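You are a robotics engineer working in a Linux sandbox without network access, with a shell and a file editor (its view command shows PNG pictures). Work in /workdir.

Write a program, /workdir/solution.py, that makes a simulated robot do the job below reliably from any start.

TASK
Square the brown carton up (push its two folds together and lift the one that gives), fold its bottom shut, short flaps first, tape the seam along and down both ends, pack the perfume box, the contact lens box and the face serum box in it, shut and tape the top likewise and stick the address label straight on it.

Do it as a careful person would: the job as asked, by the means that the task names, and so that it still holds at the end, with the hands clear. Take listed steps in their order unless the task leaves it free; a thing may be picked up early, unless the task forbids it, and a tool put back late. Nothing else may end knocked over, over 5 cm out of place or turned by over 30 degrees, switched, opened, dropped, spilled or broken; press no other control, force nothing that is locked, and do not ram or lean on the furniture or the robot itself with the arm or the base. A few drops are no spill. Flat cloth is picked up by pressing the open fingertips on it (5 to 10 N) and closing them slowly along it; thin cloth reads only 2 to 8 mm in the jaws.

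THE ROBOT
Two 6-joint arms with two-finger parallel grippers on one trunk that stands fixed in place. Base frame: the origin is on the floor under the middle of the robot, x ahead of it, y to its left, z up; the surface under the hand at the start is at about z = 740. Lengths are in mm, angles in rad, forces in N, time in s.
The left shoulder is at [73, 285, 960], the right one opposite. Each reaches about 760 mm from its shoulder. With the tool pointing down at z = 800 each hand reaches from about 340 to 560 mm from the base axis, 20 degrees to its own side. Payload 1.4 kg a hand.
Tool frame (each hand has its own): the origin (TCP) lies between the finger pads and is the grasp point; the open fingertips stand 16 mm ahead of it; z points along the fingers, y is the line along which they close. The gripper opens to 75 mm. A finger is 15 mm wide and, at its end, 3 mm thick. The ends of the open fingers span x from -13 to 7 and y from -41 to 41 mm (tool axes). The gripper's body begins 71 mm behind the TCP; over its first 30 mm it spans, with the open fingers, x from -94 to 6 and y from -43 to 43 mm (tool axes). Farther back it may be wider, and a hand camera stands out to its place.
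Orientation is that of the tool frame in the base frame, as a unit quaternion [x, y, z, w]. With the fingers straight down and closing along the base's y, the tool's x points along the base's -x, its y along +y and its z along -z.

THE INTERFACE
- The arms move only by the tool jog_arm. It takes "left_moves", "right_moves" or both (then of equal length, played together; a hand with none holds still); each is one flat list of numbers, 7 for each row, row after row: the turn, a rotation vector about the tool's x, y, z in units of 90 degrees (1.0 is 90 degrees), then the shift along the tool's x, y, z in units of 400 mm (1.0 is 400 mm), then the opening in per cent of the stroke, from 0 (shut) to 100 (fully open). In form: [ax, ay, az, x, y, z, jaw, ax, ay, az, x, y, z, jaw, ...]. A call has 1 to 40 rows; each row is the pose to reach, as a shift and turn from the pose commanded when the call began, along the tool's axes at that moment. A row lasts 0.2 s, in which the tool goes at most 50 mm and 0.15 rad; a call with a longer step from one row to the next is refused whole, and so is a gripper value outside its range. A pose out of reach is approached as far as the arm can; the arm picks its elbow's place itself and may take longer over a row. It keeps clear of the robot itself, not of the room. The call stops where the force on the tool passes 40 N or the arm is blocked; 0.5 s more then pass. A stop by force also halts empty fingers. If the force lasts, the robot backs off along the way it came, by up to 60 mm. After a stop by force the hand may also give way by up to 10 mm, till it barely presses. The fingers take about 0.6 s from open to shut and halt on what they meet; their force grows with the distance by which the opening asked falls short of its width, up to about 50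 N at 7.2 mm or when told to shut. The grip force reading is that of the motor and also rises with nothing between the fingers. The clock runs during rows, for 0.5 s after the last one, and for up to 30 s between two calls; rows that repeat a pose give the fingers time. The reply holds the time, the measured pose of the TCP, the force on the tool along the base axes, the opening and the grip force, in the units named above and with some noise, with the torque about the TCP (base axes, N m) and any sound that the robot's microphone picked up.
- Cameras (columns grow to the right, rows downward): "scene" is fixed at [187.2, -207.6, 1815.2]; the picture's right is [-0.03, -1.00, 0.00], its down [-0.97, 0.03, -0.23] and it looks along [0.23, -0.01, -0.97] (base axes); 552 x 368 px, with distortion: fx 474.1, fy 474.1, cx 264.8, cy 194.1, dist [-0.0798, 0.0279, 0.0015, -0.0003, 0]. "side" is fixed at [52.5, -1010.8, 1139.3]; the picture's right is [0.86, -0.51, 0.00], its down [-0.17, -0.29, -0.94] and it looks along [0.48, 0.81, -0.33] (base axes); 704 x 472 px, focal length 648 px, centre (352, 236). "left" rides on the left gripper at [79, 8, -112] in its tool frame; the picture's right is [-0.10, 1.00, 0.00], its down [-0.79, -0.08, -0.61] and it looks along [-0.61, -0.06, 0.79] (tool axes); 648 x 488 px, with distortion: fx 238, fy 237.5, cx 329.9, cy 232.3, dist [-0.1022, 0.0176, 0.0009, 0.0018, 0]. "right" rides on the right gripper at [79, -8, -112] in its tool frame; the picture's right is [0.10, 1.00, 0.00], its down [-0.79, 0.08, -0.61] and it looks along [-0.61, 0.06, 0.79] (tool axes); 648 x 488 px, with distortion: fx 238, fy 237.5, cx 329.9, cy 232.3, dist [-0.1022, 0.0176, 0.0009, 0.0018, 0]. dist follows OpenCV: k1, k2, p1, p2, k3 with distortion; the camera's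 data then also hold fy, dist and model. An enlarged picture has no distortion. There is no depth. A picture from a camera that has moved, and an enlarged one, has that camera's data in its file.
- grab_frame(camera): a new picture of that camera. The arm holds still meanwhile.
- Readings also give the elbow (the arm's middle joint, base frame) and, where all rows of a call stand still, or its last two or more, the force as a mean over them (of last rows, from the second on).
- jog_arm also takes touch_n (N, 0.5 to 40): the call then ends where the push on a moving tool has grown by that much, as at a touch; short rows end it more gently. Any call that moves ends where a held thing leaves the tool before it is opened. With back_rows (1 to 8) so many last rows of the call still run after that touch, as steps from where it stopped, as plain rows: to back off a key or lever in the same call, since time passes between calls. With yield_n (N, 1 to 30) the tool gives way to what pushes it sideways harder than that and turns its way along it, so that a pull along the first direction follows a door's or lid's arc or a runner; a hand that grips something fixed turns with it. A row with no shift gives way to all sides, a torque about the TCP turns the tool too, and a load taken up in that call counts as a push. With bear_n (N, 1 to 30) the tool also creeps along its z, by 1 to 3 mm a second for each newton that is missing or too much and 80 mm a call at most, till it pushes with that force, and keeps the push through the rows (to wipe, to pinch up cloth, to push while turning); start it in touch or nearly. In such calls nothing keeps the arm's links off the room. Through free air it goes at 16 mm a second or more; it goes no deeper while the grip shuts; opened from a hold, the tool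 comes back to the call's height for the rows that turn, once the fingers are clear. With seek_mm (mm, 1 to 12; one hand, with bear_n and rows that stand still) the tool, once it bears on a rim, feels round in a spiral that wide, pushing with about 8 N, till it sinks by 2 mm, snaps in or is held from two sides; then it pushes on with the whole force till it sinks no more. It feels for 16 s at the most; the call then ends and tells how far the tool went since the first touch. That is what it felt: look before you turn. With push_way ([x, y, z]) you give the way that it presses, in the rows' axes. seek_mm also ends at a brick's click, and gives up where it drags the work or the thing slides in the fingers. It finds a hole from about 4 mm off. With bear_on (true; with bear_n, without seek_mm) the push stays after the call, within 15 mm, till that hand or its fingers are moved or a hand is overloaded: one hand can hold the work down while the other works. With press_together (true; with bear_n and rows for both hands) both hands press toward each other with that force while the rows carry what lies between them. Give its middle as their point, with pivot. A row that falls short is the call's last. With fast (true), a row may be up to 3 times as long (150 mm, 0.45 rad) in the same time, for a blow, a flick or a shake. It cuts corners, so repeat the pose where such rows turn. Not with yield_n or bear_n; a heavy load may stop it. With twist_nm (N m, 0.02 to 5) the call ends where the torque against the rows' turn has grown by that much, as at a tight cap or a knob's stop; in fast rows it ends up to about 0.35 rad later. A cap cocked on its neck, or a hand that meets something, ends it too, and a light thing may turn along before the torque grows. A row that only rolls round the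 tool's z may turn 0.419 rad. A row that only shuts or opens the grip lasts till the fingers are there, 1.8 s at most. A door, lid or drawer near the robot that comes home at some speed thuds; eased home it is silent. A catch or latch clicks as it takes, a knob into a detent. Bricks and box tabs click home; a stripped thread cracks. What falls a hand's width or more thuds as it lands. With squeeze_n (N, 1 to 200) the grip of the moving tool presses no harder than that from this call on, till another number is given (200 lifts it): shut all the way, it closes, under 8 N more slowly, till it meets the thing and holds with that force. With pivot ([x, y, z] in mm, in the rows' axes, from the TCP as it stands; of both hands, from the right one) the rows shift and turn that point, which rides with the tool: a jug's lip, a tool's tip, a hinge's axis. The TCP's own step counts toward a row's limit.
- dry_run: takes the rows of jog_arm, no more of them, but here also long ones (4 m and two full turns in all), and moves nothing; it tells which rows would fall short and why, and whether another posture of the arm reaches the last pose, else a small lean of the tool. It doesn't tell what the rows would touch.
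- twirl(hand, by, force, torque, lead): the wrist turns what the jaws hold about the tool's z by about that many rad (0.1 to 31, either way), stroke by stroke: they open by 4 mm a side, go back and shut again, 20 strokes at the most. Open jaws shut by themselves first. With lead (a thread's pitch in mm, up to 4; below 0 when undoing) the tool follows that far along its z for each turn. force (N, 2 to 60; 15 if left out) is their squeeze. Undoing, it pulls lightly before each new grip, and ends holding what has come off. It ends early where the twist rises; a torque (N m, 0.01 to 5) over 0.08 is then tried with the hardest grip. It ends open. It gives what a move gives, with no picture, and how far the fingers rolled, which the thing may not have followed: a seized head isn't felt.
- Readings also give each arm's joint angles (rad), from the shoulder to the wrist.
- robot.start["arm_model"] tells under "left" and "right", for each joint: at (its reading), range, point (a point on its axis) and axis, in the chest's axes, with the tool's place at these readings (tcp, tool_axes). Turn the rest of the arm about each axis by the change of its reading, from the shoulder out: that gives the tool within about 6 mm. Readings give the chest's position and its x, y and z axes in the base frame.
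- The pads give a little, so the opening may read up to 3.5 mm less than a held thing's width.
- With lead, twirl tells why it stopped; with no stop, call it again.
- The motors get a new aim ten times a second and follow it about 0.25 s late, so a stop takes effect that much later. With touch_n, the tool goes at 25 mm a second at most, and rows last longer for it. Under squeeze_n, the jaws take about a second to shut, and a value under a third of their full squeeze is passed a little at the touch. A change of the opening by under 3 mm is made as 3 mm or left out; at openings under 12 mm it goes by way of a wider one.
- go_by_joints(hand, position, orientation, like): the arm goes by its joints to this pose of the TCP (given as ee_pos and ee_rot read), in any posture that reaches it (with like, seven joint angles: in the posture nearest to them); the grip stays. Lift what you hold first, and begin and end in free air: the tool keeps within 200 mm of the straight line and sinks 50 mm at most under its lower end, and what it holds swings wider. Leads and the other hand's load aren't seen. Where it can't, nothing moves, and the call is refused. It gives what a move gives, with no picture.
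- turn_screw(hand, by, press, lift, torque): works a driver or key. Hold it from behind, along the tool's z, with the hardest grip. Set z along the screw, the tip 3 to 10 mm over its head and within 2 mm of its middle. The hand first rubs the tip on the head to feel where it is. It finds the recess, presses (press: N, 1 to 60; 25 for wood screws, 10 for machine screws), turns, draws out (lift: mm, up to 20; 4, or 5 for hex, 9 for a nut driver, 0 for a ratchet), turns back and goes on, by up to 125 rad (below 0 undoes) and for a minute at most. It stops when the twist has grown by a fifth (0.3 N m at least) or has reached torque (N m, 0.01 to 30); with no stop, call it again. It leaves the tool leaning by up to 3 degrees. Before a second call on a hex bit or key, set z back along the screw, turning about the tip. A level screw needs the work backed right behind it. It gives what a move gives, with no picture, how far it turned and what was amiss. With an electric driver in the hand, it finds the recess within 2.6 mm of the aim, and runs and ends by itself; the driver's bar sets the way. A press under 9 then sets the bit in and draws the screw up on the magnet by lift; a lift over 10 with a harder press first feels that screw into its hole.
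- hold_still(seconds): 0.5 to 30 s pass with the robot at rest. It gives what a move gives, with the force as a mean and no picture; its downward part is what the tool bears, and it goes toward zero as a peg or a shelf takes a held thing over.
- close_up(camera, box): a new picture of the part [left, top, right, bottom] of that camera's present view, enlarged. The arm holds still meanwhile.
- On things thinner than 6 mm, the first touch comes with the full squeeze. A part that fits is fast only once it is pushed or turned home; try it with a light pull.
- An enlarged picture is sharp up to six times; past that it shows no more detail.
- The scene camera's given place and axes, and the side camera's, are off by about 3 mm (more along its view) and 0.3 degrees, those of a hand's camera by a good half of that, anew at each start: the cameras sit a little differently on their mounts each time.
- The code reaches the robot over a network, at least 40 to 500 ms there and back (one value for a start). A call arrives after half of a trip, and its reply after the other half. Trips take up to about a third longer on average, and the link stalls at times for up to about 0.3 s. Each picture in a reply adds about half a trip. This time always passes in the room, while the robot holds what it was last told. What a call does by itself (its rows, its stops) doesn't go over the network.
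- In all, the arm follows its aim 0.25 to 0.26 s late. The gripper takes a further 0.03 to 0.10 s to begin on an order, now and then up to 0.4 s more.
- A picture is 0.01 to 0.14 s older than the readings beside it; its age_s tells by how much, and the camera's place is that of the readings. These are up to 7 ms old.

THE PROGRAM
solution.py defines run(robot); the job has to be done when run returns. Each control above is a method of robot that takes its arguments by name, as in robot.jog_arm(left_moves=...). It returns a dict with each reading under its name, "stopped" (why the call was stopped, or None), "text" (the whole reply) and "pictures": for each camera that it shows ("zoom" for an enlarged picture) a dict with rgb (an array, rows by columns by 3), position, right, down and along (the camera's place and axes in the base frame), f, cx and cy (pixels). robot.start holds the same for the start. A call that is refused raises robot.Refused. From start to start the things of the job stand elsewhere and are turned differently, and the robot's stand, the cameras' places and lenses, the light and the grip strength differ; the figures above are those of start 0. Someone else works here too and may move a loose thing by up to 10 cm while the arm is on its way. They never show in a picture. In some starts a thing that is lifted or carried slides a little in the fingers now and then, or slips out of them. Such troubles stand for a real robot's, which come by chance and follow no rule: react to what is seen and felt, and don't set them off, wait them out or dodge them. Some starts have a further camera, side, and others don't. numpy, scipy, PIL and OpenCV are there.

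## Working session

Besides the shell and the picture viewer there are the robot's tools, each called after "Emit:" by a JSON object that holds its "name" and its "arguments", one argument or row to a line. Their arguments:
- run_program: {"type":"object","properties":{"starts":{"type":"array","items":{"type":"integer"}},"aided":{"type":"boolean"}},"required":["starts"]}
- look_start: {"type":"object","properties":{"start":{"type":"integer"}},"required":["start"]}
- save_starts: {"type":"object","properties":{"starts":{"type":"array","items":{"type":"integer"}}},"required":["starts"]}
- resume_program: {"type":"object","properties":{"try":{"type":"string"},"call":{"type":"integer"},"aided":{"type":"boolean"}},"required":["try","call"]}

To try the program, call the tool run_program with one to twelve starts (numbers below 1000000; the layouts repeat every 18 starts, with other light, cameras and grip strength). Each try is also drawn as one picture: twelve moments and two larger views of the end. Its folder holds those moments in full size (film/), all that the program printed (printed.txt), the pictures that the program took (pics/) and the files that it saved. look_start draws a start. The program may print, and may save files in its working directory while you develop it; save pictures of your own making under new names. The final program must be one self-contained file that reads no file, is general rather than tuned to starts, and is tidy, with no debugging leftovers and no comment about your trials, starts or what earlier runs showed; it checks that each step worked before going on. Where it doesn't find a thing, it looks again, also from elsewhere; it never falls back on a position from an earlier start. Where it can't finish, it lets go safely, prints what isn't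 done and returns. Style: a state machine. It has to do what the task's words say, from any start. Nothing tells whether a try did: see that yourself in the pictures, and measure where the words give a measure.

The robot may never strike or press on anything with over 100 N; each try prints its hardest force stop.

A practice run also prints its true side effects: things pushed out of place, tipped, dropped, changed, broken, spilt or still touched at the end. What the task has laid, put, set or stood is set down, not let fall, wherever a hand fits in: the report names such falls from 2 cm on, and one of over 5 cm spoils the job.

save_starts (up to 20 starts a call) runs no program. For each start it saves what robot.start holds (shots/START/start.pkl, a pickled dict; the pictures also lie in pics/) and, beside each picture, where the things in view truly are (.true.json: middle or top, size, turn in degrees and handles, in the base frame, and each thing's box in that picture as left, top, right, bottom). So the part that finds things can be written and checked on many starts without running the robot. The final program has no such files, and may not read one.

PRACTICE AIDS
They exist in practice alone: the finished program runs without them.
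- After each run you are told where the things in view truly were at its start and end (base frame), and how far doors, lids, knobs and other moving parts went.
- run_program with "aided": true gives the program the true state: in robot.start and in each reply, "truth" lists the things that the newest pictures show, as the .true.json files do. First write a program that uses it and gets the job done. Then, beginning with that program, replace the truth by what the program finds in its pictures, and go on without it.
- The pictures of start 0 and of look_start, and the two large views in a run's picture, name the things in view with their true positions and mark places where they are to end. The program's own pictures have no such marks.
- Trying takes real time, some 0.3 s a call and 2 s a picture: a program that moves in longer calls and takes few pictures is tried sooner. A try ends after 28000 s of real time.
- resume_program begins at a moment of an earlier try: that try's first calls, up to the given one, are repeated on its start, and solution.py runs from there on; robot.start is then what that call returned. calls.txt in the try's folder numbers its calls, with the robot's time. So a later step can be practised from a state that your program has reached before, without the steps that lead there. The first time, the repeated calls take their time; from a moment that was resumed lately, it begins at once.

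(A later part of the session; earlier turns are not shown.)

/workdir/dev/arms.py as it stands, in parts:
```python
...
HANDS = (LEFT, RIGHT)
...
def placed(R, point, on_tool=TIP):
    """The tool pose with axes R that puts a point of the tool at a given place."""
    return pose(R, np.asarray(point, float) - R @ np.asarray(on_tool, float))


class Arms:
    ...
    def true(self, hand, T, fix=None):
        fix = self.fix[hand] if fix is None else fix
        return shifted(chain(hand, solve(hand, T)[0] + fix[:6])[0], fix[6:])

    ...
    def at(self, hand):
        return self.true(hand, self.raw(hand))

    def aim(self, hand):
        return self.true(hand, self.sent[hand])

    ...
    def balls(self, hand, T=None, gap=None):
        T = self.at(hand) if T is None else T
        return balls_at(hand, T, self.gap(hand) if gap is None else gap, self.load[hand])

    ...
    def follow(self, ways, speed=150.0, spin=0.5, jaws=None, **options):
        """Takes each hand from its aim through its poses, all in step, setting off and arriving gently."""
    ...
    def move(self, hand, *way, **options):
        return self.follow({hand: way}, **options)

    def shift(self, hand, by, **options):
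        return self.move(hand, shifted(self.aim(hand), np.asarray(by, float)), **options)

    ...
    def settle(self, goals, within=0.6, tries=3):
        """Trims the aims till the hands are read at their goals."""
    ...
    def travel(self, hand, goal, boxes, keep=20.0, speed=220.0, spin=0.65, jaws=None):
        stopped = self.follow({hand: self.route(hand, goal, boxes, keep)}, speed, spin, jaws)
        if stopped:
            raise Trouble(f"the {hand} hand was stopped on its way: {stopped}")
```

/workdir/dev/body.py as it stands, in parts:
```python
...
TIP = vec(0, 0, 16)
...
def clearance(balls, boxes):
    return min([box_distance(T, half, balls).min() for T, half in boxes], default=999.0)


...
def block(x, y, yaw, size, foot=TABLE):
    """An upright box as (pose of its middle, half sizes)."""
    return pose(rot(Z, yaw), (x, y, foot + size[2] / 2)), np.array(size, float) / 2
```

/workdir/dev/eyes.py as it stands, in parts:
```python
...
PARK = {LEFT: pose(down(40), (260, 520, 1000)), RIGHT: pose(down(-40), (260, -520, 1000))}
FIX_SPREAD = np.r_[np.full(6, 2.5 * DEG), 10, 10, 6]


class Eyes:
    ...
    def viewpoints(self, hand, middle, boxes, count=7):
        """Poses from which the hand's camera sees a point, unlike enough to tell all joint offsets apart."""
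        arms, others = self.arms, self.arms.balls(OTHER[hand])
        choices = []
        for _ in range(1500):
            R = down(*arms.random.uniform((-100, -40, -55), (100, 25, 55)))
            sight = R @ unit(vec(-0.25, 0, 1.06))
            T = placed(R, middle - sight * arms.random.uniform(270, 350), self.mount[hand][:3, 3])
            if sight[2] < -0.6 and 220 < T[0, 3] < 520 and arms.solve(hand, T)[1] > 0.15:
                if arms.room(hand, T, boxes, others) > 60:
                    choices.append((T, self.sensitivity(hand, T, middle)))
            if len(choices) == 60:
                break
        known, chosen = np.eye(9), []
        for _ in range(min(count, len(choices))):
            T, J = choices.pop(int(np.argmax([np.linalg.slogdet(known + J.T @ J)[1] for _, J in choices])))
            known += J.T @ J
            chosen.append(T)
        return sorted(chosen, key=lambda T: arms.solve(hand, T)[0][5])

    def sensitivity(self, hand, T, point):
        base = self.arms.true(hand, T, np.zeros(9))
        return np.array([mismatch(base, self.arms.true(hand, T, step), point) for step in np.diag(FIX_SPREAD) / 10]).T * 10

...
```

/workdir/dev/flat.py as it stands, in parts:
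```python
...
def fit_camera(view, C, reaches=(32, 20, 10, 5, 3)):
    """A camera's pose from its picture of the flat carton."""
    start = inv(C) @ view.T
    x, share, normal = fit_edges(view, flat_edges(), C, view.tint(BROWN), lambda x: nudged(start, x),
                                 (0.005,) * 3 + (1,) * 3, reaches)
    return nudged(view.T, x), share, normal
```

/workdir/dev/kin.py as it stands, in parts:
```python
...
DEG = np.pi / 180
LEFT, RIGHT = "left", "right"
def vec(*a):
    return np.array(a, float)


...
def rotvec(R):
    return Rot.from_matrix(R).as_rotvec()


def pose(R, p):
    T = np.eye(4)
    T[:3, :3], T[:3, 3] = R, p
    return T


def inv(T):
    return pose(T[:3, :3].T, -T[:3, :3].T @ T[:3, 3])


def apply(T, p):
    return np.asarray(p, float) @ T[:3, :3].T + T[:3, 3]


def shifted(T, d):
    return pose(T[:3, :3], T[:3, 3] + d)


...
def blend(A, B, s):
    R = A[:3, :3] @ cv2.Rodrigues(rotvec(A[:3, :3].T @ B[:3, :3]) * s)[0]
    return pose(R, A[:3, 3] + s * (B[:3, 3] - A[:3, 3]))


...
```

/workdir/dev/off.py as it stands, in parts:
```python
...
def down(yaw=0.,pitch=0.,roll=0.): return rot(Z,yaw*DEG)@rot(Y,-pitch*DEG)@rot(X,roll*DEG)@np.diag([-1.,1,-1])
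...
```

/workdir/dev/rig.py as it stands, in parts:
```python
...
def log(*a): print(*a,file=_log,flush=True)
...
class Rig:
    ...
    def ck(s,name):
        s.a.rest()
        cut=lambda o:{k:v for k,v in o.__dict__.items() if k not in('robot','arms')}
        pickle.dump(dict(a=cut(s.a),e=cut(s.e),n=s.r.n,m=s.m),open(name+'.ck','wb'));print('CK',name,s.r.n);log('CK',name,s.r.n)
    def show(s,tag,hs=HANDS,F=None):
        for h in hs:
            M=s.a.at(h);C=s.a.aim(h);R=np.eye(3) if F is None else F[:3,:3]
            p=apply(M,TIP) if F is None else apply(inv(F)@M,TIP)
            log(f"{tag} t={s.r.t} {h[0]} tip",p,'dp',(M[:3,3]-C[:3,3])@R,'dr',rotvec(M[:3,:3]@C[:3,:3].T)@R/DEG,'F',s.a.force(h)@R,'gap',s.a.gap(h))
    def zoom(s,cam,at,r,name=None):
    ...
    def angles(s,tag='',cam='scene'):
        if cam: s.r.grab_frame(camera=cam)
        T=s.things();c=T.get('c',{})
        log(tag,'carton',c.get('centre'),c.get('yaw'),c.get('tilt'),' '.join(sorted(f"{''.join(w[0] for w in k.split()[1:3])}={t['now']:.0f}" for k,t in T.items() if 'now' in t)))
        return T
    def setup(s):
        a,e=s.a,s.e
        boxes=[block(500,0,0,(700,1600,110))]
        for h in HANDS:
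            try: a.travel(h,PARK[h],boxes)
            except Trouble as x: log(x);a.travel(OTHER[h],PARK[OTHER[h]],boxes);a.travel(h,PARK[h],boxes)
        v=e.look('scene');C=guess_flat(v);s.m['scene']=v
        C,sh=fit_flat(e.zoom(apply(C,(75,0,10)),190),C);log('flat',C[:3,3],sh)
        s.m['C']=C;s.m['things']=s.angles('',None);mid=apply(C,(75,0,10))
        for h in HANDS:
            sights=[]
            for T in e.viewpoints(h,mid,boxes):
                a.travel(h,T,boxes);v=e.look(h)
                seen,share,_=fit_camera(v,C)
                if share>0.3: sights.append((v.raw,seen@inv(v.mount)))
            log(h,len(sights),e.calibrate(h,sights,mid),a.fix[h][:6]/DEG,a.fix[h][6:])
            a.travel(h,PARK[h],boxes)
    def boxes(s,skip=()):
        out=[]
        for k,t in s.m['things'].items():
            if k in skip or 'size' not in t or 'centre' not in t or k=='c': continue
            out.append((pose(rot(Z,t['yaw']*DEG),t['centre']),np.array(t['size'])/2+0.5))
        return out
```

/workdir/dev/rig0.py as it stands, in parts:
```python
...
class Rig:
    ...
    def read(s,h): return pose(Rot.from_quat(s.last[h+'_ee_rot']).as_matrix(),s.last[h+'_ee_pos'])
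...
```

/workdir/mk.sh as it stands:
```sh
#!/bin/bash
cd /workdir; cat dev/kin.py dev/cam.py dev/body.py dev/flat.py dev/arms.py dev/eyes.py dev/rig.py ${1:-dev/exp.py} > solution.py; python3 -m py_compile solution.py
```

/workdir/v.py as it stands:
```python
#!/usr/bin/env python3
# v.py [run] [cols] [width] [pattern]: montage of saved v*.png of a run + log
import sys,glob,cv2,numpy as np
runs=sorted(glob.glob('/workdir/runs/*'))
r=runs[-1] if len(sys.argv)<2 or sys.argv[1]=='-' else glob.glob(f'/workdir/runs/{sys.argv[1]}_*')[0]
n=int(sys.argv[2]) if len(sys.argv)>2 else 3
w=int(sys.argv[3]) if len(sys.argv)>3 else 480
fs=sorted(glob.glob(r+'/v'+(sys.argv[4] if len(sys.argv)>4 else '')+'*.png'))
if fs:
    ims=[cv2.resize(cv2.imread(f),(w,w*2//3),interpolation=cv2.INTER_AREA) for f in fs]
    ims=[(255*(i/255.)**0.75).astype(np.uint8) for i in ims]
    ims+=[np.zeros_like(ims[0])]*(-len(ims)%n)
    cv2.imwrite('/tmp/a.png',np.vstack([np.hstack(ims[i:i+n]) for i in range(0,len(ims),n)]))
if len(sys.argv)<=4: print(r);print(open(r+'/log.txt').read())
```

View /tmp/a.png

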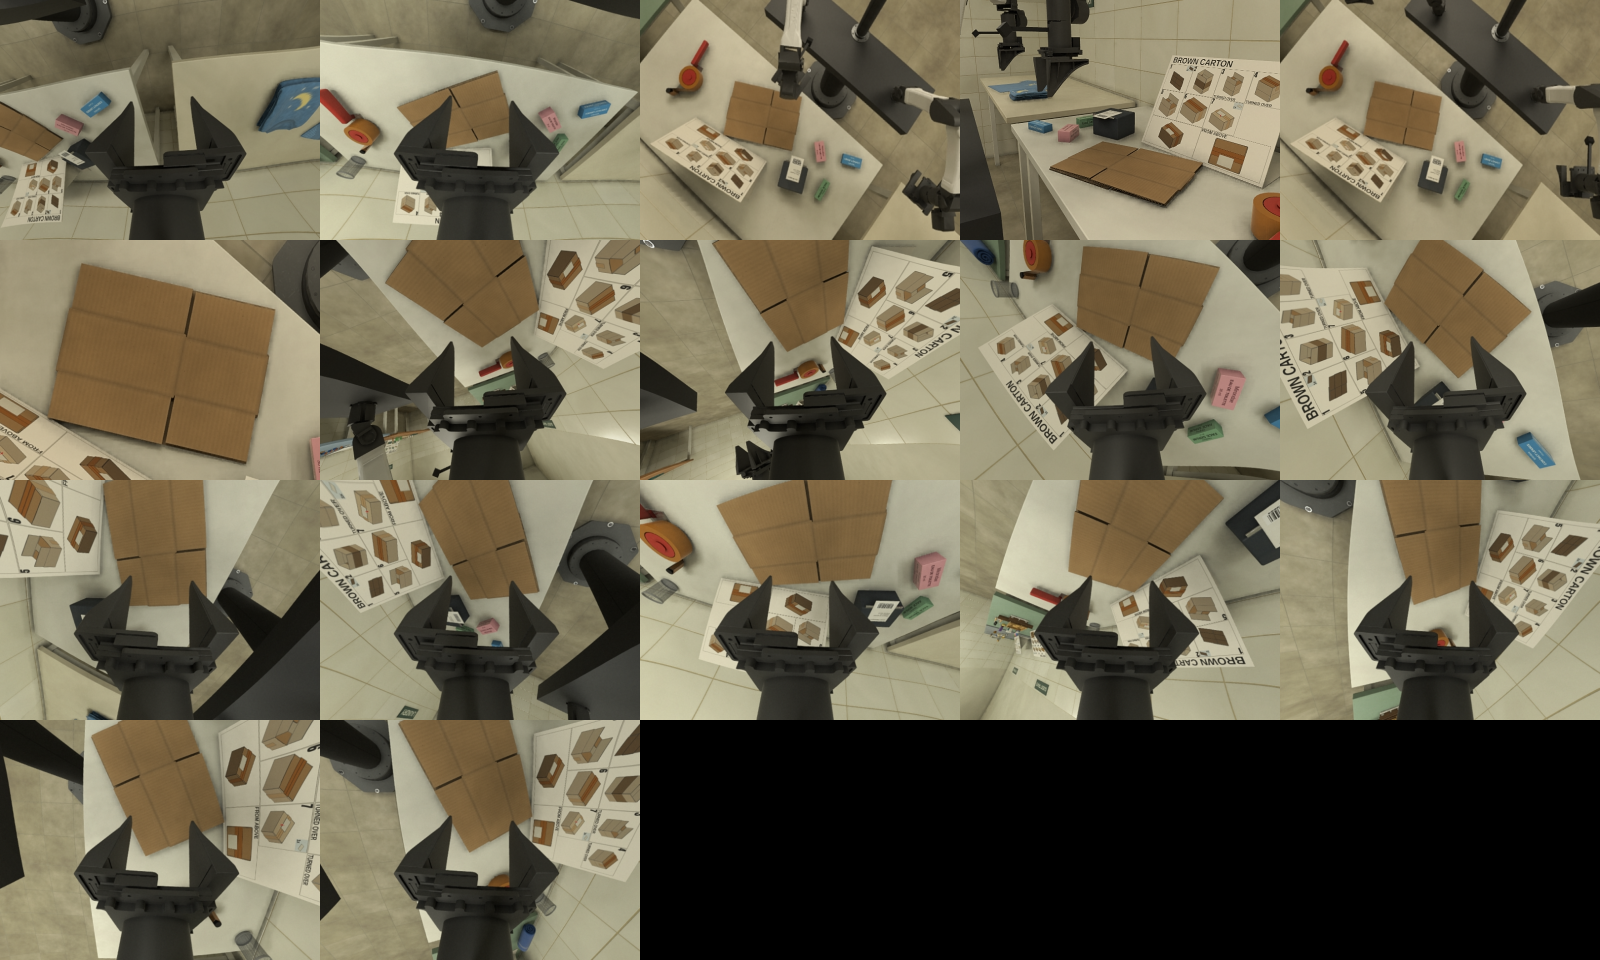

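```bash
cd /workdir && python3 - <<'E'
s=open('dev/eyes.py').read()
i=s.index('    def sensitivity')
s=s[:i]+'''    def sensitivity(self, hand, T):
        base = self.arms.true(hand, T, np.zeros(9)) @ self.mount[hand]
        moved = [self.arms.true(hand, T, step) @ self.mount[hand] for step in np.diag(FIX_SPREAD) / 10]
        return np.array([difference(base, M) / MODEL_SPREAD for M in moved]).T * 10

    def calibrate(self, hand, sights):
        """Fits the arm's offsets to sights: (tool pose read, camera pose seen, that fit's normal matrix).

        Returns each sight's misfit.
        """
        spreads = [np.linalg.inv(normal / 9 + 1e-6 * np.eye(6)) + np.diag(MODEL_SPREAD ** 2) for _, _, normal in sights]
        weights = [np.linalg.inv(np.linalg.cholesky(spread)) for spread in spreads]

        def misses(x):
            rows = [weight @ difference(seen, self.arms.true(hand, raw, x * FIX_SPREAD) @ self.mount[hand])
                    for (raw, seen, _), weight in zip(sights, weights)]
            return np.concatenate(rows + [x])

        fit = least_squares(misses, self.arms.fix[hand] / FIX_SPREAD, loss="soft_l1", f_scale=2.0)
        self.arms.fix[hand] = fit.x * FIX_SPREAD
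        return np.linalg.norm(fit.fun[:-9].reshape(-1, 6), axis=1)


def difference(A, B):
    """The turn and shift that lead from A to B, in A's axes."""
    D = inv(A) @ B
    return np.r_[rotvec(D[:3, :3]), D[:3, 3]]
'''
s=s.replace('self.sensitivity(hand, T, middle)','self.sensitivity(hand, T)')
s=s.replace('FIX_SPREAD = np.r_[np.full(6, 2.5 * DEG), 10, 10, 6]','FIX_SPREAD = np.r_[np.full(6, 2.5 * DEG), 10, 10, 6]\nMODEL_SPREAD = np.r_[np.full(3, 0.25 * DEG), np.full(3, 1.2)]')
s=s.replace('(-100, -40, -55), (100, 25, 55)','(-100, -40, -55), (100, 40, 55)').replace('vec(-0.25, 0, 1.06)','vec(-0.33, 0, 1.0)').replace('uniform(270, 350)','uniform(250, 360)').replace('range(1500)','range(4000)').replace('220 < T[0, 3] < 520','200 < T[0, 3] < 540')
open('dev/eyes.py','w').write(s)
s=open('dev/rig.py').read()
s=s.replace('''seen,share,_=fit_camera(v,C)
                if share>0.3: sights.append((v.raw,seen@inv(v.mount)))''','''seen,share,N=fit_camera(v,C)
                if share>0.3: sights.append((v.raw,seen,N));e.calibrate(h,sights)''').replace('e.calibrate(h,sights,mid)','e.calibrate(h,sights)')
s=s.replace('boxes=[block(500,0,0,(700,1600,110))]','boxes=[block(500,0,0,(700,1600,80))]')
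open('dev/rig.py','w').write(s)
E
./mk.sh
```

```text
(no output)
```

Emit:
{"name": "run_program", "arguments": {
  "starts": [8],
  "aided": true
}}

```text
start 8: the program ran to its end; ended at 114 s after 104 calls; force stops 0; side effects: lp carton is still touched; picture: runs/012_start8/film.png
truly, at the start (base frame, mm): brown carton middle [340.0, -108.0, 742.0], turned -79.0 degrees; perfume box middle [357.0, 194.0, 758.0], turned 119.0 degrees; brown carton inside top [296.0, -117.0, 818.0], turned -79.0 degrees; contact lens box middle [272.0, 184.0, 753.0], turned 95.0 degrees; face serum box middle [526.0, 264.0, 757.0], turned -100.0 degrees; address label middle [535.0, 101.0, 815.0], turned -118.0 degrees; brown carton left wall middle [334.0, -79.0, 748.0], turned to 2.0 degrees (shut 90.0, open 0.0); brown carton left bottom flap middle [251.0, -96.0, 748.0], turned to 0.0 degrees (shut 90.0, open 0.0); brown carton front bottom flap middle [253.0, -126.0, 742.0], turned to 0.0 degrees (shut 90.0, open 0.0); brown carton left top flap middle [417.0, -62.0, 748.0], turned to 0.0 degrees (shut 90.0, open 0.0); brown carton back wall middle [370.0, -255.0, 751.0], turned to 178.0 degrees (shut 90.0, open 0.0); brown carton front top flap middle [427.0, -91.0, 742.0], turned to 0.0 degrees (shut 90.0, open 0.0); brown carton back bottom flap middle [283.0, -273.0, 751.0], turned to 0.0 degrees (shut 90.0, open 0.0); brown carton right wall middle [376.0, -285.0, 744.0], turned to 2.0 degrees (shut 90.0, open 0.0); brown carton right bottom flap middle [293.0, -302.0, 744.0], turned to -0.0 degrees (shut 90.0, open 0.0); brown carton back top flap middle [457.0, -238.0, 751.0], turned to 0.0 degrees (shut 90.0, open 0.0)
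truly, at the end (base frame, mm): perfume box middle [357.0, 194.0, 758.0], turned 119.0 degrees; brown carton inside top [295.0, -106.0, 820.0], turned -79.0 degrees; contact lens box middle [272.0, 184.0, 753.0], turned 95.0 degrees; face serum box middle [526.0, 264.0, 757.0], turned -100.0 degrees; address label middle [535.0, 101.0, 815.0], turned -118.0 degrees; brown carton right wall middle [374.0, -272.0, 743.0], turned to 2.0 degrees (shut 90.0, open 0.0); brown carton back wall middle [368.0, -243.0, 750.0], turned to 178.0 degrees (shut 90.0, open 0.0); brown carton left wall middle [332.0, -66.0, 750.0], turned to 2.0 degrees (shut 90.0, open 0.0); brown carton right bottom flap middle [290.0, -289.0, 743.0], turned to -0.0 degrees (shut 90.0, open 0.0); brown carton right top flap middle [457.0, -255.0, 743.0], turned to -0.0 degrees (shut 90.0, open 0.0); brown carton back bottom flap middle [281.0, -260.0, 750.0], turned to 0.0 degrees (shut 90.0, open 0.0); brown carton left bottom flap middle [249.0, -83.0, 750.0], turned to 0.0 degrees (shut 90.0, open 0.0); brown carton back top flap middle [455.0, -225.0, 750.0], turned to 0.0 degrees (shut 90.0, open 0.0); brown carton left top flap middle [415.0, -49.0, 750.0], turned to 0.0 degrees (shut 90.0, open 0.0); brown carton front bottom flap middle [251.0, -113.0, 743.0], turned to -0.0 degrees (shut 90.0, open 0.0); brown carton front top flap middle [425.0, -78.0, 743.0], turned to -0.0 degrees (shut 90.0, open 0.0)
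truly, parts that move: brown carton left wall turns from 90 (shut) to 0 (open) degrees: 2 at the start, 2 to 2 on the way, 2 at the end; brown carton left bottom flap turns from 90 (shut) to 0 (open) degrees: 0 at the start, 0 to 0 on the way, 0 at the end; brown carton front bottom flap turns from 90 (shut) to 0 (open) degrees: 0 at the start, 0 to 0 on the way, -0 at the end; brown carton left top flap turns from 90 (shut) to 0 (open) degrees: 0 at the start, 0 to 0 on the way, 0 at the end; brown carton back wall turns from 90 (shut) to 0 (open) degrees: 178 at the start, 178 to 178 on the way, 178 at the end; brown carton front top flap turns from 90 (shut) to 0 (open) degrees: 0 at the start, 0 to 0 on the way, -0 at the end; brown carton back bottom flap turns from 90 (shut) to 0 (open) degrees: 0 at the start, 0 to 0 on the way, 0 at the end; brown carton right wall turns from 90 (shut) to 0 (open) degrees: 2 at the start, 2 to 2 on the way, 2 at the end
CK a 35
CK b 57
CK c 104
```

```bash
cd /workdir && ./v.py
```

```text
/workdir/runs/012_start8
flat [ 342.4 -108.3  740. ] 0.853448275862069
 carton [340.0, -108.0, 742.0] -79.0 0 bb=0 bt=0 bw=178 rb=-0 rt=-0 rw=2
left 7 [1.6 1.1 1.8 1.9 2.1 1.  1.3] [-0.7  0.9 -0.5  0.3  0.2  0.3] [-2.8 -0.4  1.8]
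right 7 [2.8 1.7 1.6 1.6 1.8 3.  1.6] [-0.6 -0.3 -0.6  0.8 -1.2  0.3] [ 2.  -2.1 -1.9]
CK a 35
c [340.0, -108.0, 742.0] [210.0, 101.0, 4.0] -79.0
perfume box [357.0, 194.0, 758.0] [88.0, 46.0, 36.0] 119.0
contact lens box [272.0, 184.0, 753.0] [96.0, 44.0, 26.0] 95.0
face serum box [526.0, 264.0, 757.0] [92.0, 34.0, 34.0] -100.0
address label [535.0, 101.0, 815.0] [60.0, 100.0, 0.0] -118.0
red tape gun [456.0, -495.0, 769.0] [307.0, 125.0, 58.0] 22.0
left room 47.19067437566159 (array([ 0.6,  0.6,  2.3, -0.2,  1.2,  0.9]), np.float64(0.7924836393583172))
above t=67.3 l tip [-115.7  -10.6   12.9] dp [0.3 1.6 0.4] dr [0.4 0.2 0.2] F [-0.6 -0.9  0.7] gap 0.0
   z [-113.9  -10.6   11.2] 11.2 [-3.3  1.   2.3]
   z [-114.4  -10.2    9.3] 8.2 [0.7 0.4 2. ]
   z [-114.1  -10.7    5.4] 5.2 [-0.5  0.5  3.7]
   z [-114.5  -10.1    3. ] 2.2 [-0.3  0.   2.1]
   z [-113.9  -11.6    0.9] -0.8 [-3.   4.8  9.4]
   z [-113.8  -12.     0.3] -3.8 [-4.3 11.  17.3]
right room -2.277914849926333 (array([-0.4,  1. ,  1.4,  1.1,  1.1, -0.7]), np.float64(0.39565623758265245))
above t=76.7 r tip [270.4 -12.   13.1] dp [ 0.8 -0.6  1.8] dr [-0.4 -0.4 -0.3] F [-0.  -0.1  1.6] gap 0.0
   z [267.5 -10.9  12.9] 10.1 [-0.2  0.8  4.3]
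   z [264.1 -11.5  12.6] 7.1 [-7.1  3.7  6.4]
{'left': np.float64(-3.060589780003688), 'right': np.float64(9.241888578614576)}
ready t=81.6 l tip [-116.2  -13.6   -1.4] dp [-0.4 -0.9  4.1] dr [-1.3 -0.6 -0. ] F [-11.4  -0.4  16.6] gap 0.0
ready t=81.6 r tip [268.8 -10.6  15.9] dp [-0.7  0.7 -2.1] dr [0.1 0.3 0.1] F [ 1.3  0.2 -1.9] gap 0.0
CK b 57
push t=89.5 l tip [-116.2  -13.7   -1.4] dp [-0.4 -0.9  4.1] dr [-1.4 -0.6 -0.2] F [-11.1   1.1  15. ] gap 0.0
push t=89.5 r tip [237.  -11.7  16.7] dp [ 2.3 -0.2 -2. ] dr [ 0.2 -0.6  0.8] F [ 3.2  2.7 -1.8] gap 0.0
pushed carton None None None bb=0 bt=0 bw=178 fb=-0 ft=-0 lb=0 lt=0 lw=2 rb=-0 rt=-0 rw=2
lift t=92.4 l tip [-116.2  -13.7   -1.4] dp [-0.4 -0.9  4.1] dr [-1.4 -0.6 -0.2] F [-9.9  0.7 16. ] gap 0.0
lift t=92.4 r tip [235.7 -12.3  35.6] dp [ 1.1 -0.8 -2.6] dr [-0.2 -0.4  0.6] F [ 1.2  1.6 -1.9] gap 0.0
lifted carton None None None bb=0 bt=0 bw=178 fb=-0 ft=-0 lb=0 lt=0 lw=2 rb=-0 rt=-0 rw=2
push t=98.5 l tip [-116.2  -13.7   -1.4] dp [-0.4 -0.9  4.1] dr [-1.4 -0.6 -0.2] F [-10.9   1.2  15.1] gap 0.0
push t=98.5 r tip [220.1 -13.2  16.4] dp [ 0.6 -1.7 -1.6] dr [-0.4 -0.1  0.5] F [ 0.2 -0.  -2.2] gap 0.0
pushed carton None None None bb=0 bt=0 bw=178 fb=-0 ft=-0 lb=0 lt=0 lw=2 rb=-0 rt=-0 rw=2
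lift t=101.3 l tip [-116.2  -13.7   -1.4] dp [-0.4 -0.9  4.1] dr [-1.4 -0.6 -0.2] F [-10.2   0.2  14. ] gap 0.0
lift t=101.3 r tip [220.6 -11.   35.8] dp [ 1.   0.5 -2.4] dr [-0.2 -0.2  0.5] F [ 0.9  0.1 -3.1] gap 0.0
lifted carton None None None bb=0 bt=0 bw=178 fb=-0 ft=-0 lb=0 lt=0 lw=2 rb=-0 rt=-0 rw=2
push t=107.4 l tip [-116.2  -13.7   -1.4] dp [-0.4 -0.9  4.1] dr [-1.4 -0.6 -0.2] F [-10.7   1.   14.5] gap 0.0
push t=107.4 r tip [205.1 -12.8  16.1] dp [ 0.6 -1.3 -0.1] dr [-0.3 -0.   0.6] F [0.6 0.1 1.4] gap 0.0
pushed carton None None None bb=0 bt=0 bw=178 fb=-0 ft=-0 lb=0 lt=0 lw=2 rb=-0 rt=-0 rw=2
lift t=110.2 l tip [-116.2  -13.7   -1.4] dp [-0.4 -0.9  4.1] dr [-1.4 -0.6 -0.2] F [-11.1   1.1  15. ] gap 0.0
lift t=110.2 r tip [205.1 -11.6  35.4] dp [ 0.6 -0.1 -2.4] dr [-0.3 -0.2  0.6] F [ 1.5 -0.3 -3. ] gap 0.0
lifted carton None None None bb=0 bt=0 bw=178 fb=-0 ft=-0 lb=0 lt=0 lw=2 rb=-0 rt=-0 rw=2
CK c 104
```

View /tmp/a.png

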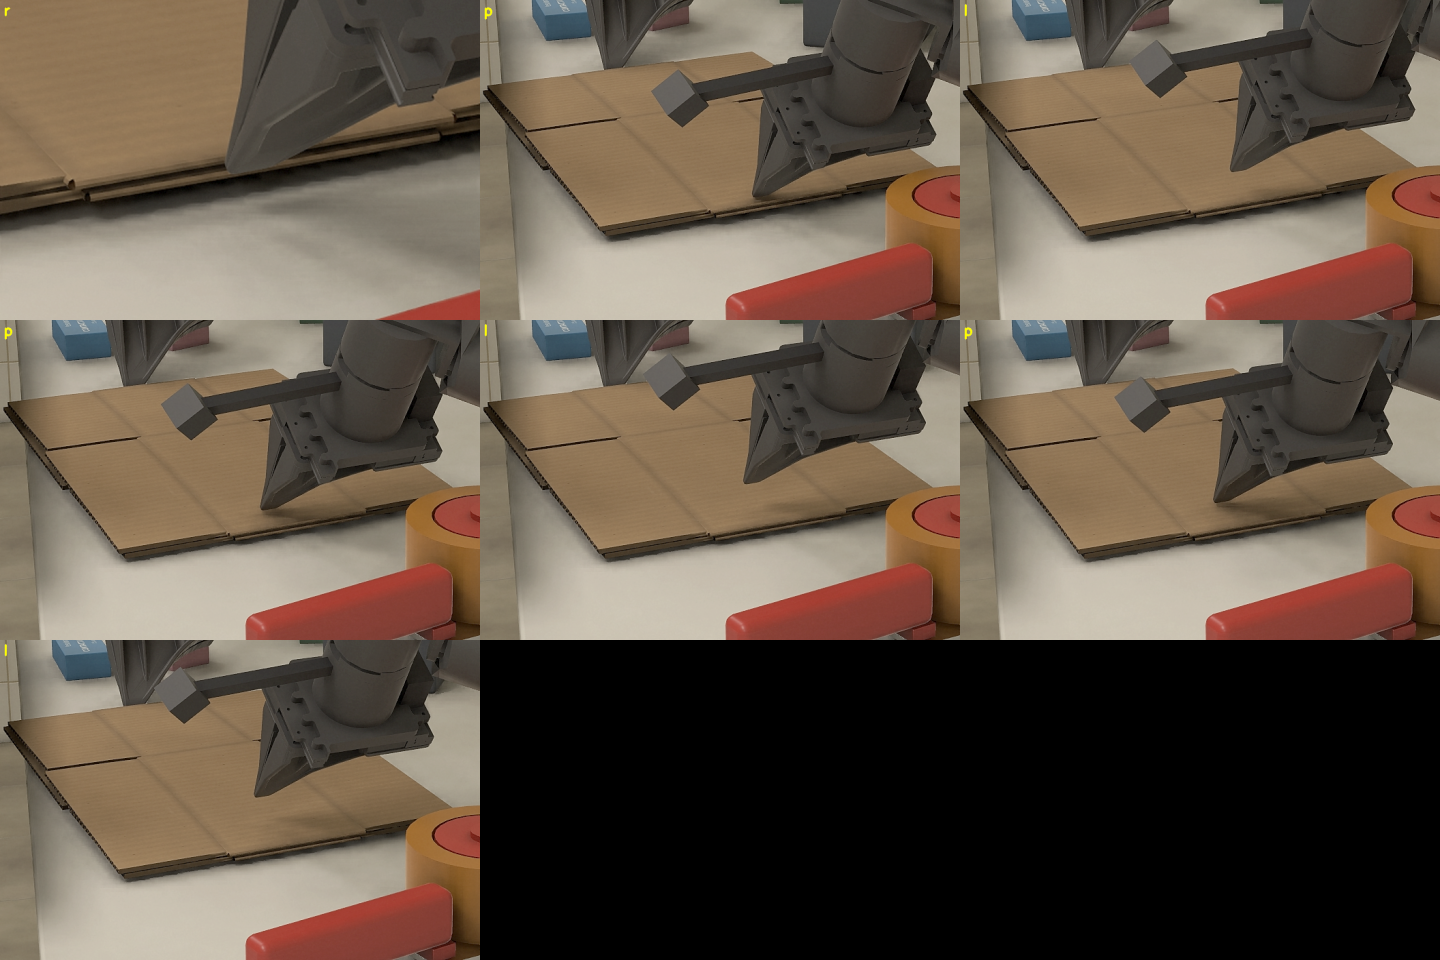

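```bash
cd /workdir && cat > dev/exp.py <<'E'
def run(robot):
    g=Rig(robot,('012','a'))
    a=g.a;C=g.m['C'];boxes=g.boxes()+[(C@pose(np.eye(3),(75,0,6)),vec(182,128,6.5))]
    yaw=np.arctan2(C[1,1],C[0,1])/DEG
    R={LEFT:down(yaw,0,-28),RIGHT:down(yaw,0,24)}
    edge={LEFT:vec(-1.5,-3,16),RIGHT:vec(-1.5,3,16)}
    U={LEFT:-112,RIGHT:266};zero={}
    for h in HANDS:
        T=placed(R[h],apply(C,(U[h],-20,11)),edge[h]);log(h,'room',clearance(a.balls(h,shifted(T,-9*Z),0),g.boxes()))
        a.travel(h,shifted(T,50*Z),boxes,jaws={h:0});a.move(h,T);a.settle({h:T})
        for i in range(8):
            a.shift(h,-2*Z)
            if a.at(h)[2,3]-a.aim(h)[2,3]>2.5: break
        zero[h]=apply(inv(C)@a.at(h),edge[h])[2]-2.2
        g.zoom(h,apply(a.at(h),TIP),25,'t')
    log(zero)
    def servo(z,du=0,zl=3.6):
        w={}
        for h,zz,s in((LEFT,zl,-1),(RIGHT,z,1)):
            p=apply(inv(C)@a.at(h),edge[h]);w[h]=[shifted(a.aim(h),(zz+zero[h]-p[2])*Z+s*du*C[:3,0])]
        a.follow(w)
    a.shift(RIGHT,8*Z);a.shift(LEFT,3*Z)
    for i in range(3): servo(8.8)
    g.show('ready',F=C);g.zoom('side',apply(C,(256,-20,10)),30,'r');g.ck('b')
    for push in (5,3,3):
        for i in range(push): servo(8.8,-4)
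        servo(8.8);g.show('push',F=C);g.angles('pushed')
        g.zoom('side',apply(a.at(RIGHT),TIP),30,'p');g.zoom(LEFT,apply(a.at(LEFT),TIP),25,'p')
        for z in (14,20,28): servo(z)
        g.show('lift',F=C);T=g.angles('lifted');g.zoom('side',apply(C,(150,-10,10)),120,'l')
        if max(t['now'] for k,t in T.items() if k in('c left wall','c right wall'))>4: break
        for z in (20,14,8.8): servo(z)
    g.ck('c')
E
./mk.sh
```

```text
(no output)
```

Emit:
{"name": "resume_program", "arguments": {
  "try": "012_start8",
  "call": 35,
  "aided": true
}}

```text
start 8: the program ran to its end; ended at 117 s after 76 calls; force stops 0; side effects: lp carton is still touched; lp carton right is still touched; picture: runs/013_start8/film.png
truly, at the start (base frame, mm): brown carton middle [340.0, -108.0, 742.0], turned -79.0 degrees; perfume box middle [357.0, 194.0, 758.0], turned 119.0 degrees; brown carton inside top [296.0, -117.0, 818.0], turned -79.0 degrees; contact lens box middle [272.0, 184.0, 753.0], turned 95.0 degrees; face serum box middle [526.0, 264.0, 757.0], turned -100.0 degrees; address label middle [535.0, 101.0, 815.0], turned -118.0 degrees; brown carton left wall middle [334.0, -79.0, 748.0], turned to 2.0 degrees (shut 90.0, open 0.0); brown carton left bottom flap middle [251.0, -96.0, 748.0], turned to 0.0 degrees (shut 90.0, open 0.0); brown carton front bottom flap middle [253.0, -126.0, 742.0], turned to 0.0 degrees (shut 90.0, open 0.0); brown carton left top flap middle [417.0, -62.0, 748.0], turned to 0.0 degrees (shut 90.0, open 0.0); brown carton back wall middle [370.0, -255.0, 751.0], turned to 178.0 degrees (shut 90.0, open 0.0); brown carton front top flap middle [427.0, -91.0, 742.0], turned to 0.0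 degrees (shut 90.0, open 0.0); brown carton back bottom flap middle [283.0, -273.0, 751.0], turned to 0.0 degrees (shut 90.0, open 0.0); brown carton right wall middle [376.0, -285.0, 744.0], turned to 2.0 degrees (shut 90.0, open 0.0); brown carton right bottom flap middle [293.0, -302.0, 744.0], turned to -0.0 degrees (shut 90.0, open 0.0); brown carton back top flap middle [457.0, -238.0, 751.0], turned to 0.0 degrees (shut 90.0, open 0.0)
truly, at the end (base frame, mm): brown carton middle [341.0, -108.0, 742.0], turned -76.0 degrees; perfume box middle [357.0, 194.0, 758.0], turned 119.0 degrees; brown carton inside top [298.0, -118.0, 819.0], turned -76.0 degrees; contact lens box middle [272.0, 184.0, 753.0], turned 95.0 degrees; face serum box middle [526.0, 264.0, 757.0], turned -100.0 degrees; address label middle [535.0, 101.0, 815.0], turned -118.0 degrees; brown carton left wall middle [334.0, -79.0, 749.0], turned to 2.0 degrees (shut 90.0, open 0.0); brown carton right wall middle [384.0, -283.0, 746.0], turned to 2.0 degrees (shut 90.0, open 0.0); brown carton right bottom flap middle [302.0, -303.0, 746.0], turned to -0.0 degrees (shut 90.0, open 0.0); brown carton left bottom flap middle [252.0, -99.0, 749.0], turned to 0.0 degrees (shut 90.0, open 0.0); brown carton back wall middle [377.0, -253.0, 752.0], turned to 178.0 degrees (shut 90.0, open 0.0); brown carton back bottom flap middle [291.0, -275.0, 752.0], turned to 0.0 degrees (shut 90.0, open 0.0); brown carton left top flap middle [417.0, -58.0, 749.0], turned to 0.0 degrees (shut 90.0, open 0.0); brown carton front bottom flap middle [255.0, -129.0, 742.0], turned to 0.0 degrees (shut 90.0, open 0.0); brown carton right top flap middle [467.0, -263.0, 746.0], turned to -0.0 degrees (shut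 90.0, open 0.0); red tape gun middle [456.0, -495.0, 769.0], turned 22.0 degrees
truly, parts that move: brown carton left wall turns from 90 (shut) to 0 (open) degrees: 2 at the start, 2 to 2 on the way, 2 at the end; brown carton left bottom flap turns from 90 (shut) to 0 (open) degrees: 0 at the start, 0 to 0 on the way, 0 at the end; brown carton front bottom flap turns from 90 (shut) to 0 (open) degrees: 0 at the start, 0 to 0 on the way, 0 at the end; brown carton left top flap turns from 90 (shut) to 0 (open) degrees: 0 at the start, 0 to 0 on the way, 0 at the end; brown carton back wall turns from 90 (shut) to 0 (open) degrees: 178 at the start, 178 to 178 on the way, 178 at the end; brown carton front top flap turns from 90 (shut) to 0 (open) degrees: 0 at the start, 0 to 0 on the way, 0 at the end; brown carton back bottom flap turns from 90 (shut) to 0 (open) degrees: 0 at the start, 0 to 0 on the way, 0 at the end; brown carton right wall turns from 90 (shut) to 0 (open) degrees: 2 at the start, 2 to 2 on the way, 2 at the end
CK b 63
CK c 111
```

```bash
cd /workdir && ./v.py
```

```text
/workdir/runs/013_start8
left room 53.27487968192048
right room -1.1099546767432003
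{'left': np.float64(-1.4387394061049141), 'right': np.float64(1.691544483385223)}
ready t=85.1 l tip [-113.7  -22.7    0.4] dp [-0.5 -0.8 -0.2] dr [-0.3 -0.   0.1] F [ 0.7  3.6 -3.1] gap 0.0
ready t=85.1 r tip [267.8 -20.6   9.4] dp [-0.  -0.3 -1.3] dr [-0.2  0.2 -0. ] F [ 1.8  1.4 -4. ] gap 0.0
CK b 63
push t=91.4 l tip [-102.7  -22.9   -0.1] dp [-9.  -1.  -2.3] dr [ 0.   2.1 -0.2] F [-10.   -0.3   6.4] gap 0.0
push t=91.4 r tip [256.7 -18.3   8.1] dp [ 8.3  1.9 -4.4] dr [ 0.6 -2.   1. ] F [ 4.3  0.4 -1.3] gap 0.0
pushed carton [341.0, -108.0, 742.0] -78.0 0 bb=0 bw=178 fb=0 lb=0 lt=0 lw=2 rb=-0 rt=-0 rw=2
lift t=94.4 l tip [-102.6  -22.9    0.4] dp [-8.9 -1.  -4. ] dr [ 0.1  2.2 -0.1] F [-6.5  3.3  2.5] gap 0.0
lift t=94.4 r tip [256.2 -17.1  28.1] dp [ 7.8  3.1 -5.2] dr [ 0.5 -2.   0.9] F [ 3.  -0.2 -3.7] gap 0.0
lifted carton [341.0, -108.0, 748.0] -78.0 3 bb=0 bw=178 fb=0 lb=0 lt=0 lw=2 rb=-0 rt=-0 rw=2
push t=100.5 l tip [-102.   -24.8    0.2] dp [-19.5  -2.8  -7. ] dr [-0.2  4.9 -0.1] F [-10.3   3.6   8.1] gap 0.0
push t=100.5 r tip [255.8 -13.1   9. ] dp [18.7  6.8 -7.1] dr [ 1.8 -4.6  1.8] F [ 8.2  2.1 -2.7] gap 0.0
pushed carton [341.0, -107.0, 742.0] -77.0 0 bb=0 bw=178 fb=0 lb=0 lt=0 lw=2 rb=-0 rt=-0 rw=2
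lift t=103.5 l tip [-101.5  -24.4    0.7] dp [-19.   -2.5  -8.4] dr [-0.1  5.2 -0. ] F [-9.4  3.4  2.8] gap 0.0
lift t=103.5 r tip [254.4 -13.3  29.2] dp [17.4  6.7 -7.1] dr [ 1.6 -4.5  1.8] F [ 7.2  2.  -3.9] gap 0.0
lifted carton [341.0, -107.0, 748.0] -77.0 3 bb=0 bw=178 fb=0 lb=0 lt=0 lw=2 rb=-0 rt=-0 rw=2
push t=109.8 l tip [-100.7  -26.     0.6] dp [-29.5  -4.2 -10.6] dr [-0.   7.9  0. ] F [-16.6   0.   10.5] gap 0.0
push t=109.8 r tip [255.1  -9.7   8.3] dp [ 29.2  10.1 -10.3] dr [ 2.5 -7.7  2.8] F [ 9.1 -1.1 -2.5] gap 0.0
pushed carton [341.0, -108.0, 742.0] -76.0 0 bb=0 bw=178 fb=0 lb=0 lt=0 lw=2 rb=-0 rt=-0 rw=2
lift t=112.8 l tip [-100.6  -26.1    0.9] dp [-29.4  -4.2 -11.3] dr [-0.1  7.8  0. ] F [-11.7   2.7   7.2] gap 0.0
lift t=112.8 r tip [254.5 -10.7  29.3] dp [ 28.6   9.2 -10.5] dr [ 2.3 -7.6  2.7] F [ 8.5  1.8 -2.7] gap 0.0
lifted carton [341.0, -108.0, 748.0] -76.0 3 bb=0 bw=178 fb=0 lb=0 lt=0 lw=2 rb=-0 rt=-0 rw=2
CK c 111
```

View /tmp/a.png

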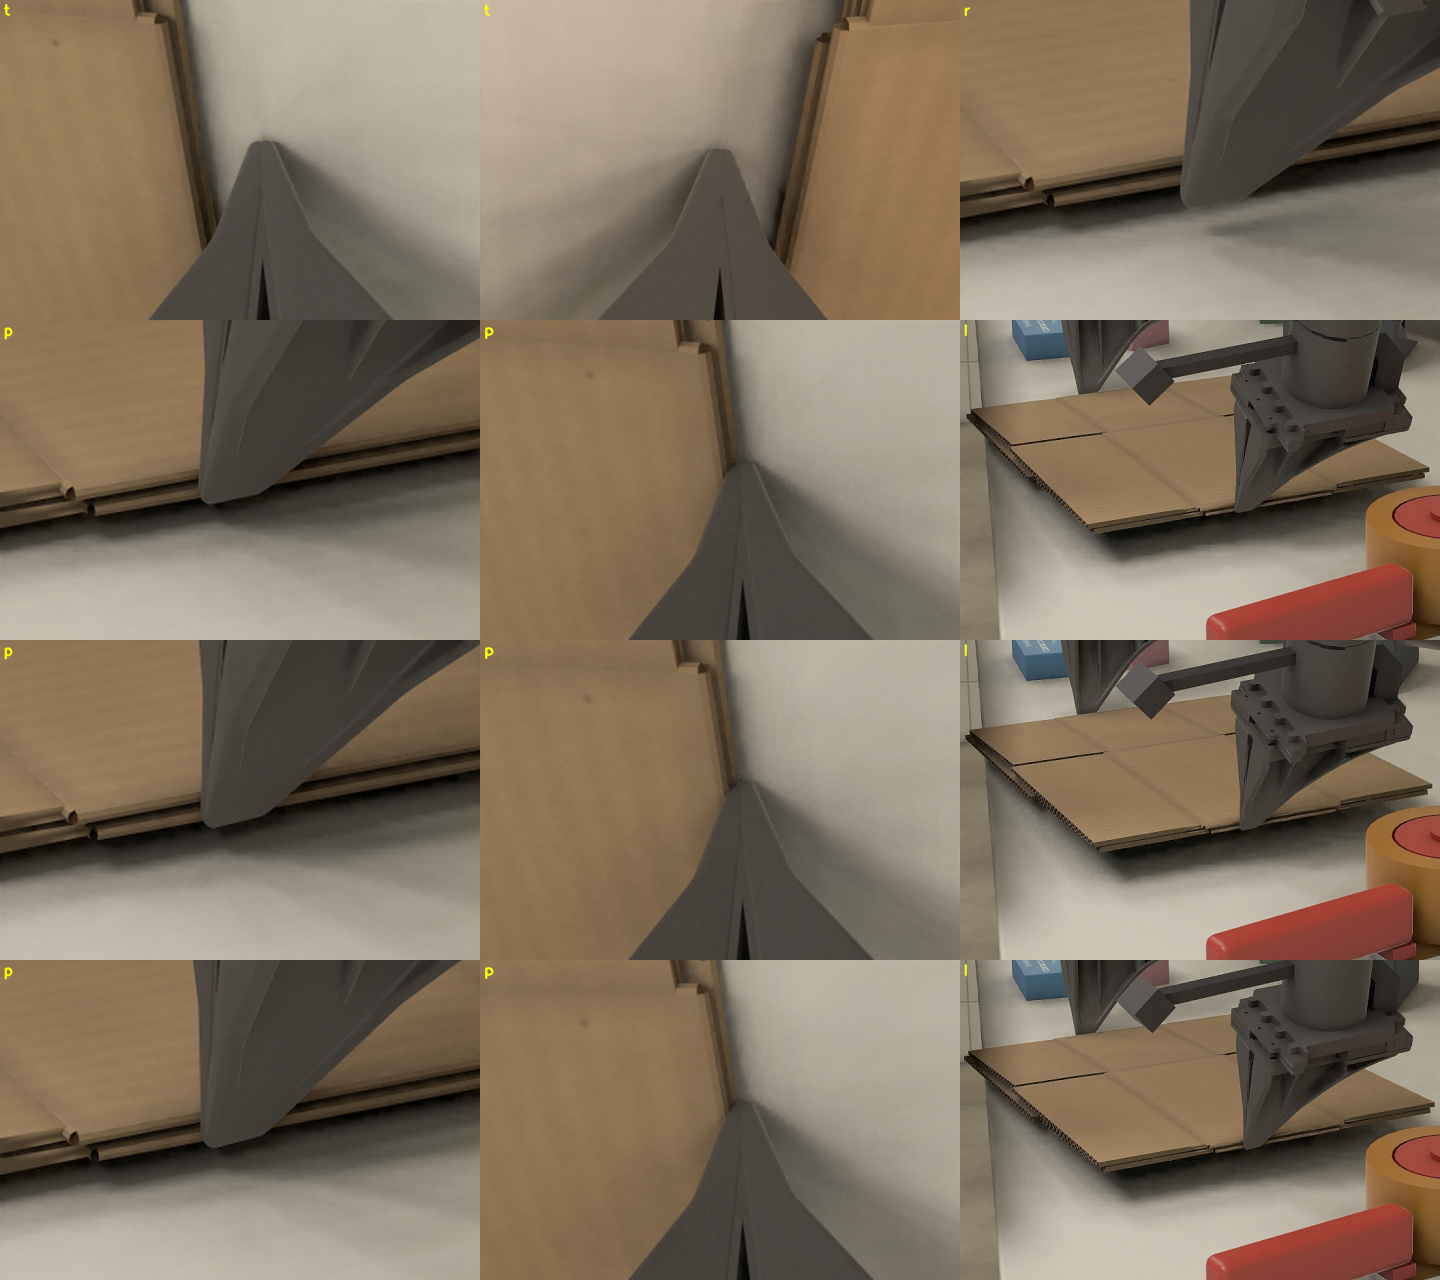

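```bash
cd /workdir && cat > dev/exp.py <<'E'
def run(robot):
    g=Rig(robot,('013','b'))
    a=g.a;C=g.m['C']
    yaw=np.arctan2(C[1,1],C[0,1])/DEG
    R={LEFT:down(yaw,0,-30),RIGHT:down(yaw,0,29)}
    edge={LEFT:vec(-1.5,-3,16),RIGHT:vec(-1.5,3,16)}
    zero={LEFT:-1.4,RIGHT:1.7};sg={LEFT:-1,RIGHT:1}
    def servo(z,zl,du=0):
        w={}
        for h,zz in((LEFT,zl),(RIGHT,z)):
            p=apply(inv(C)@a.at(h),edge[h]);G=placed(R[h],apply(C,(p[0]+sg[h]*du,-20,zz+zero[h])),edge[h])
            w[h]=[G@inv(a.at(h))@a.aim(h)]
        a.follow(w)
    for z,zl in((10.3,4.5),(11.8,4.5),(11,6)):
        for h,u,zz in((LEFT,-110,zl),(RIGHT,264,z)): a.move(h,placed(R[h],apply(C,(u,-20,zz+zero[h])),edge[h]),speed=40)
        servo(z,zl);servo(z,zl)
        for push in (5,3):
            for i in range(push): servo(z,zl,-5)
            servo(z,zl);g.show('push',F=C);T=g.angles('pushed');log(z,zl,T.get('c right wall',{}).get('centre'),T.get('c left wall',{}).get('centre'))
            g.zoom('side',apply(a.at(RIGHT),TIP),25,'p')
            for dz in (6,14,22): servo(z+dz,zl)
            T=g.angles('lifted')
            if max(t['now'] for k,t in T.items() if k in('c left wall','c right wall'))>4:
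                g.show('lift',F=C);g.zoom('side',apply(C,(150,-10,10)),120,'l');g.ck('c');return
            for dz in (14,6,0): servo(z+dz,zl)
        a.follow({h:[blend(a.aim(h),a.at(h),1.0)] for h in HANDS},speed=40)
E
./mk.sh
```

```text
(no output)
```

Emit:
{"name": "resume_program", "arguments": {
  "try": "013_start8",
  "call": 63,
  "aided": true
}}

```text
start 8: the program ran to its end; ended at 108 s after 31 calls; force stops 0; side effects: lp carton is still touched; lp carton right is still touched; lp carton left is still touched; picture: runs/014_start8/film.png
truly, at the start (base frame, mm): brown carton middle [340.0, -108.0, 742.0], turned -79.0 degrees; perfume box middle [357.0, 194.0, 758.0], turned 119.0 degrees; brown carton inside top [296.0, -117.0, 818.0], turned -79.0 degrees; contact lens box middle [272.0, 184.0, 753.0], turned 95.0 degrees; face serum box middle [526.0, 264.0, 757.0], turned -100.0 degrees; address label middle [535.0, 101.0, 815.0], turned -118.0 degrees; brown carton left wall middle [334.0, -79.0, 748.0], turned to 2.0 degrees (shut 90.0, open 0.0); brown carton left bottom flap middle [251.0, -96.0, 748.0], turned to 0.0 degrees (shut 90.0, open 0.0); brown carton front bottom flap middle [253.0, -126.0, 742.0], turned to 0.0 degrees (shut 90.0, open 0.0); brown carton left top flap middle [417.0, -62.0, 748.0], turned to 0.0 degrees (shut 90.0, open 0.0); brown carton back wall middle [370.0, -255.0, 751.0], turned to 178.0 degrees (shut 90.0, open 0.0); brown carton front top flap middle [427.0, -91.0, 742.0], turned to 0.0 degrees (shut 90.0, open 0.0); brown carton back bottom flap middle [283.0, -273.0, 751.0], turned to 0.0 degrees (shut 90.0, open 0.0); brown carton right wall middle [376.0,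 -285.0, 744.0], turned to 2.0 degrees (shut 90.0, open 0.0); brown carton right bottom flap middle [293.0, -302.0, 744.0], turned to -0.0 degrees (shut 90.0, open 0.0); brown carton back top flap middle [457.0, -238.0, 751.0], turned to 0.0 degrees (shut 90.0, open 0.0)
truly, at the end (base frame, mm): perfume box middle [357.0, 194.0, 758.0], turned 119.0 degrees; brown carton inside top [295.0, -121.0, 823.0], turned -79.0 degrees; contact lens box middle [272.0, 184.0, 753.0], turned 95.0 degrees; face serum box middle [526.0, 264.0, 757.0], turned -100.0 degrees; address label middle [535.0, 101.0, 815.0], turned -118.0 degrees; brown carton left wall middle [334.0, -86.0, 755.0], turned to 4.8 degrees (shut 90.0, open 0.0); brown carton right wall middle [375.0, -292.0, 762.0], turned to 4.8 degrees (shut 90.0, open 0.0); brown carton left bottom flap middle [251.0, -102.0, 755.0], turned to 0.0 degrees (shut 90.0, open 0.0); brown carton right bottom flap middle [292.0, -308.0, 762.0], turned to -0.0 degrees (shut 90.0, open 0.0); brown carton back wall middle [369.0, -261.0, 770.0], turned to 175.2 degrees (shut 90.0, open 0.0); brown carton left top flap middle [417.0, -69.0, 755.0], turned to 0.0 degrees (shut 90.0, open 0.0); brown carton back bottom flap middle [282.0, -279.0, 770.0], turned to 0.0 degrees (shut 90.0, open 0.0); brown carton front bottom flap middle [253.0, -133.0, 747.0], turned to 0.0 degrees (shut 90.0, open 0.0); brown carton right top flap middle [459.0, -275.0, 762.0], turned to -0.0 degrees (shut 90.0, open 0.0); red tape gun middle [456.0, -495.0, 769.0], turned 22.0 degrees; brown carton front top flap middle [427.0, -98.0, 747.0], turned to 0.0 degrees (shut 90.0, open 0.0)
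truly, parts that move: brown carton left wall turns from 90 (shut) to 0 (open) degrees: 2 at the start, 2 to 4.8 on the way, 4.8 at the end; brown carton left bottom flap turns from 90 (shut) to 0 (open) degrees: 0 at the start, 0 to 0 on the way, 0 at the end; brown carton front bottom flap turns from 90 (shut) to 0 (open) degrees: 0 at the start, 0 to 0 on the way, 0 at the end; brown carton left top flap turns from 90 (shut) to 0 (open) degrees: 0 at the start, 0 to 0 on the way, 0 at the end; brown carton back wall turns from 90 (shut) to 0 (open) degrees: 178 at the start, 175.2 to 178 on the way, 175.2 at the end; brown carton front top flap turns from 90 (shut) to 0 (open) degrees: 0 at the start, 0 to 0 on the way, 0 at the end; brown carton back bottom flap turns from 90 (shut) to 0 (open) degrees: 0 at the start, 0 to 0 on the way, 0 at the end; brown carton right wall turns from 90 (shut) to 0 (open) degrees: 2 at the start, 2 to 4.8 on the way, 4.8 at the end
CK c 94
```

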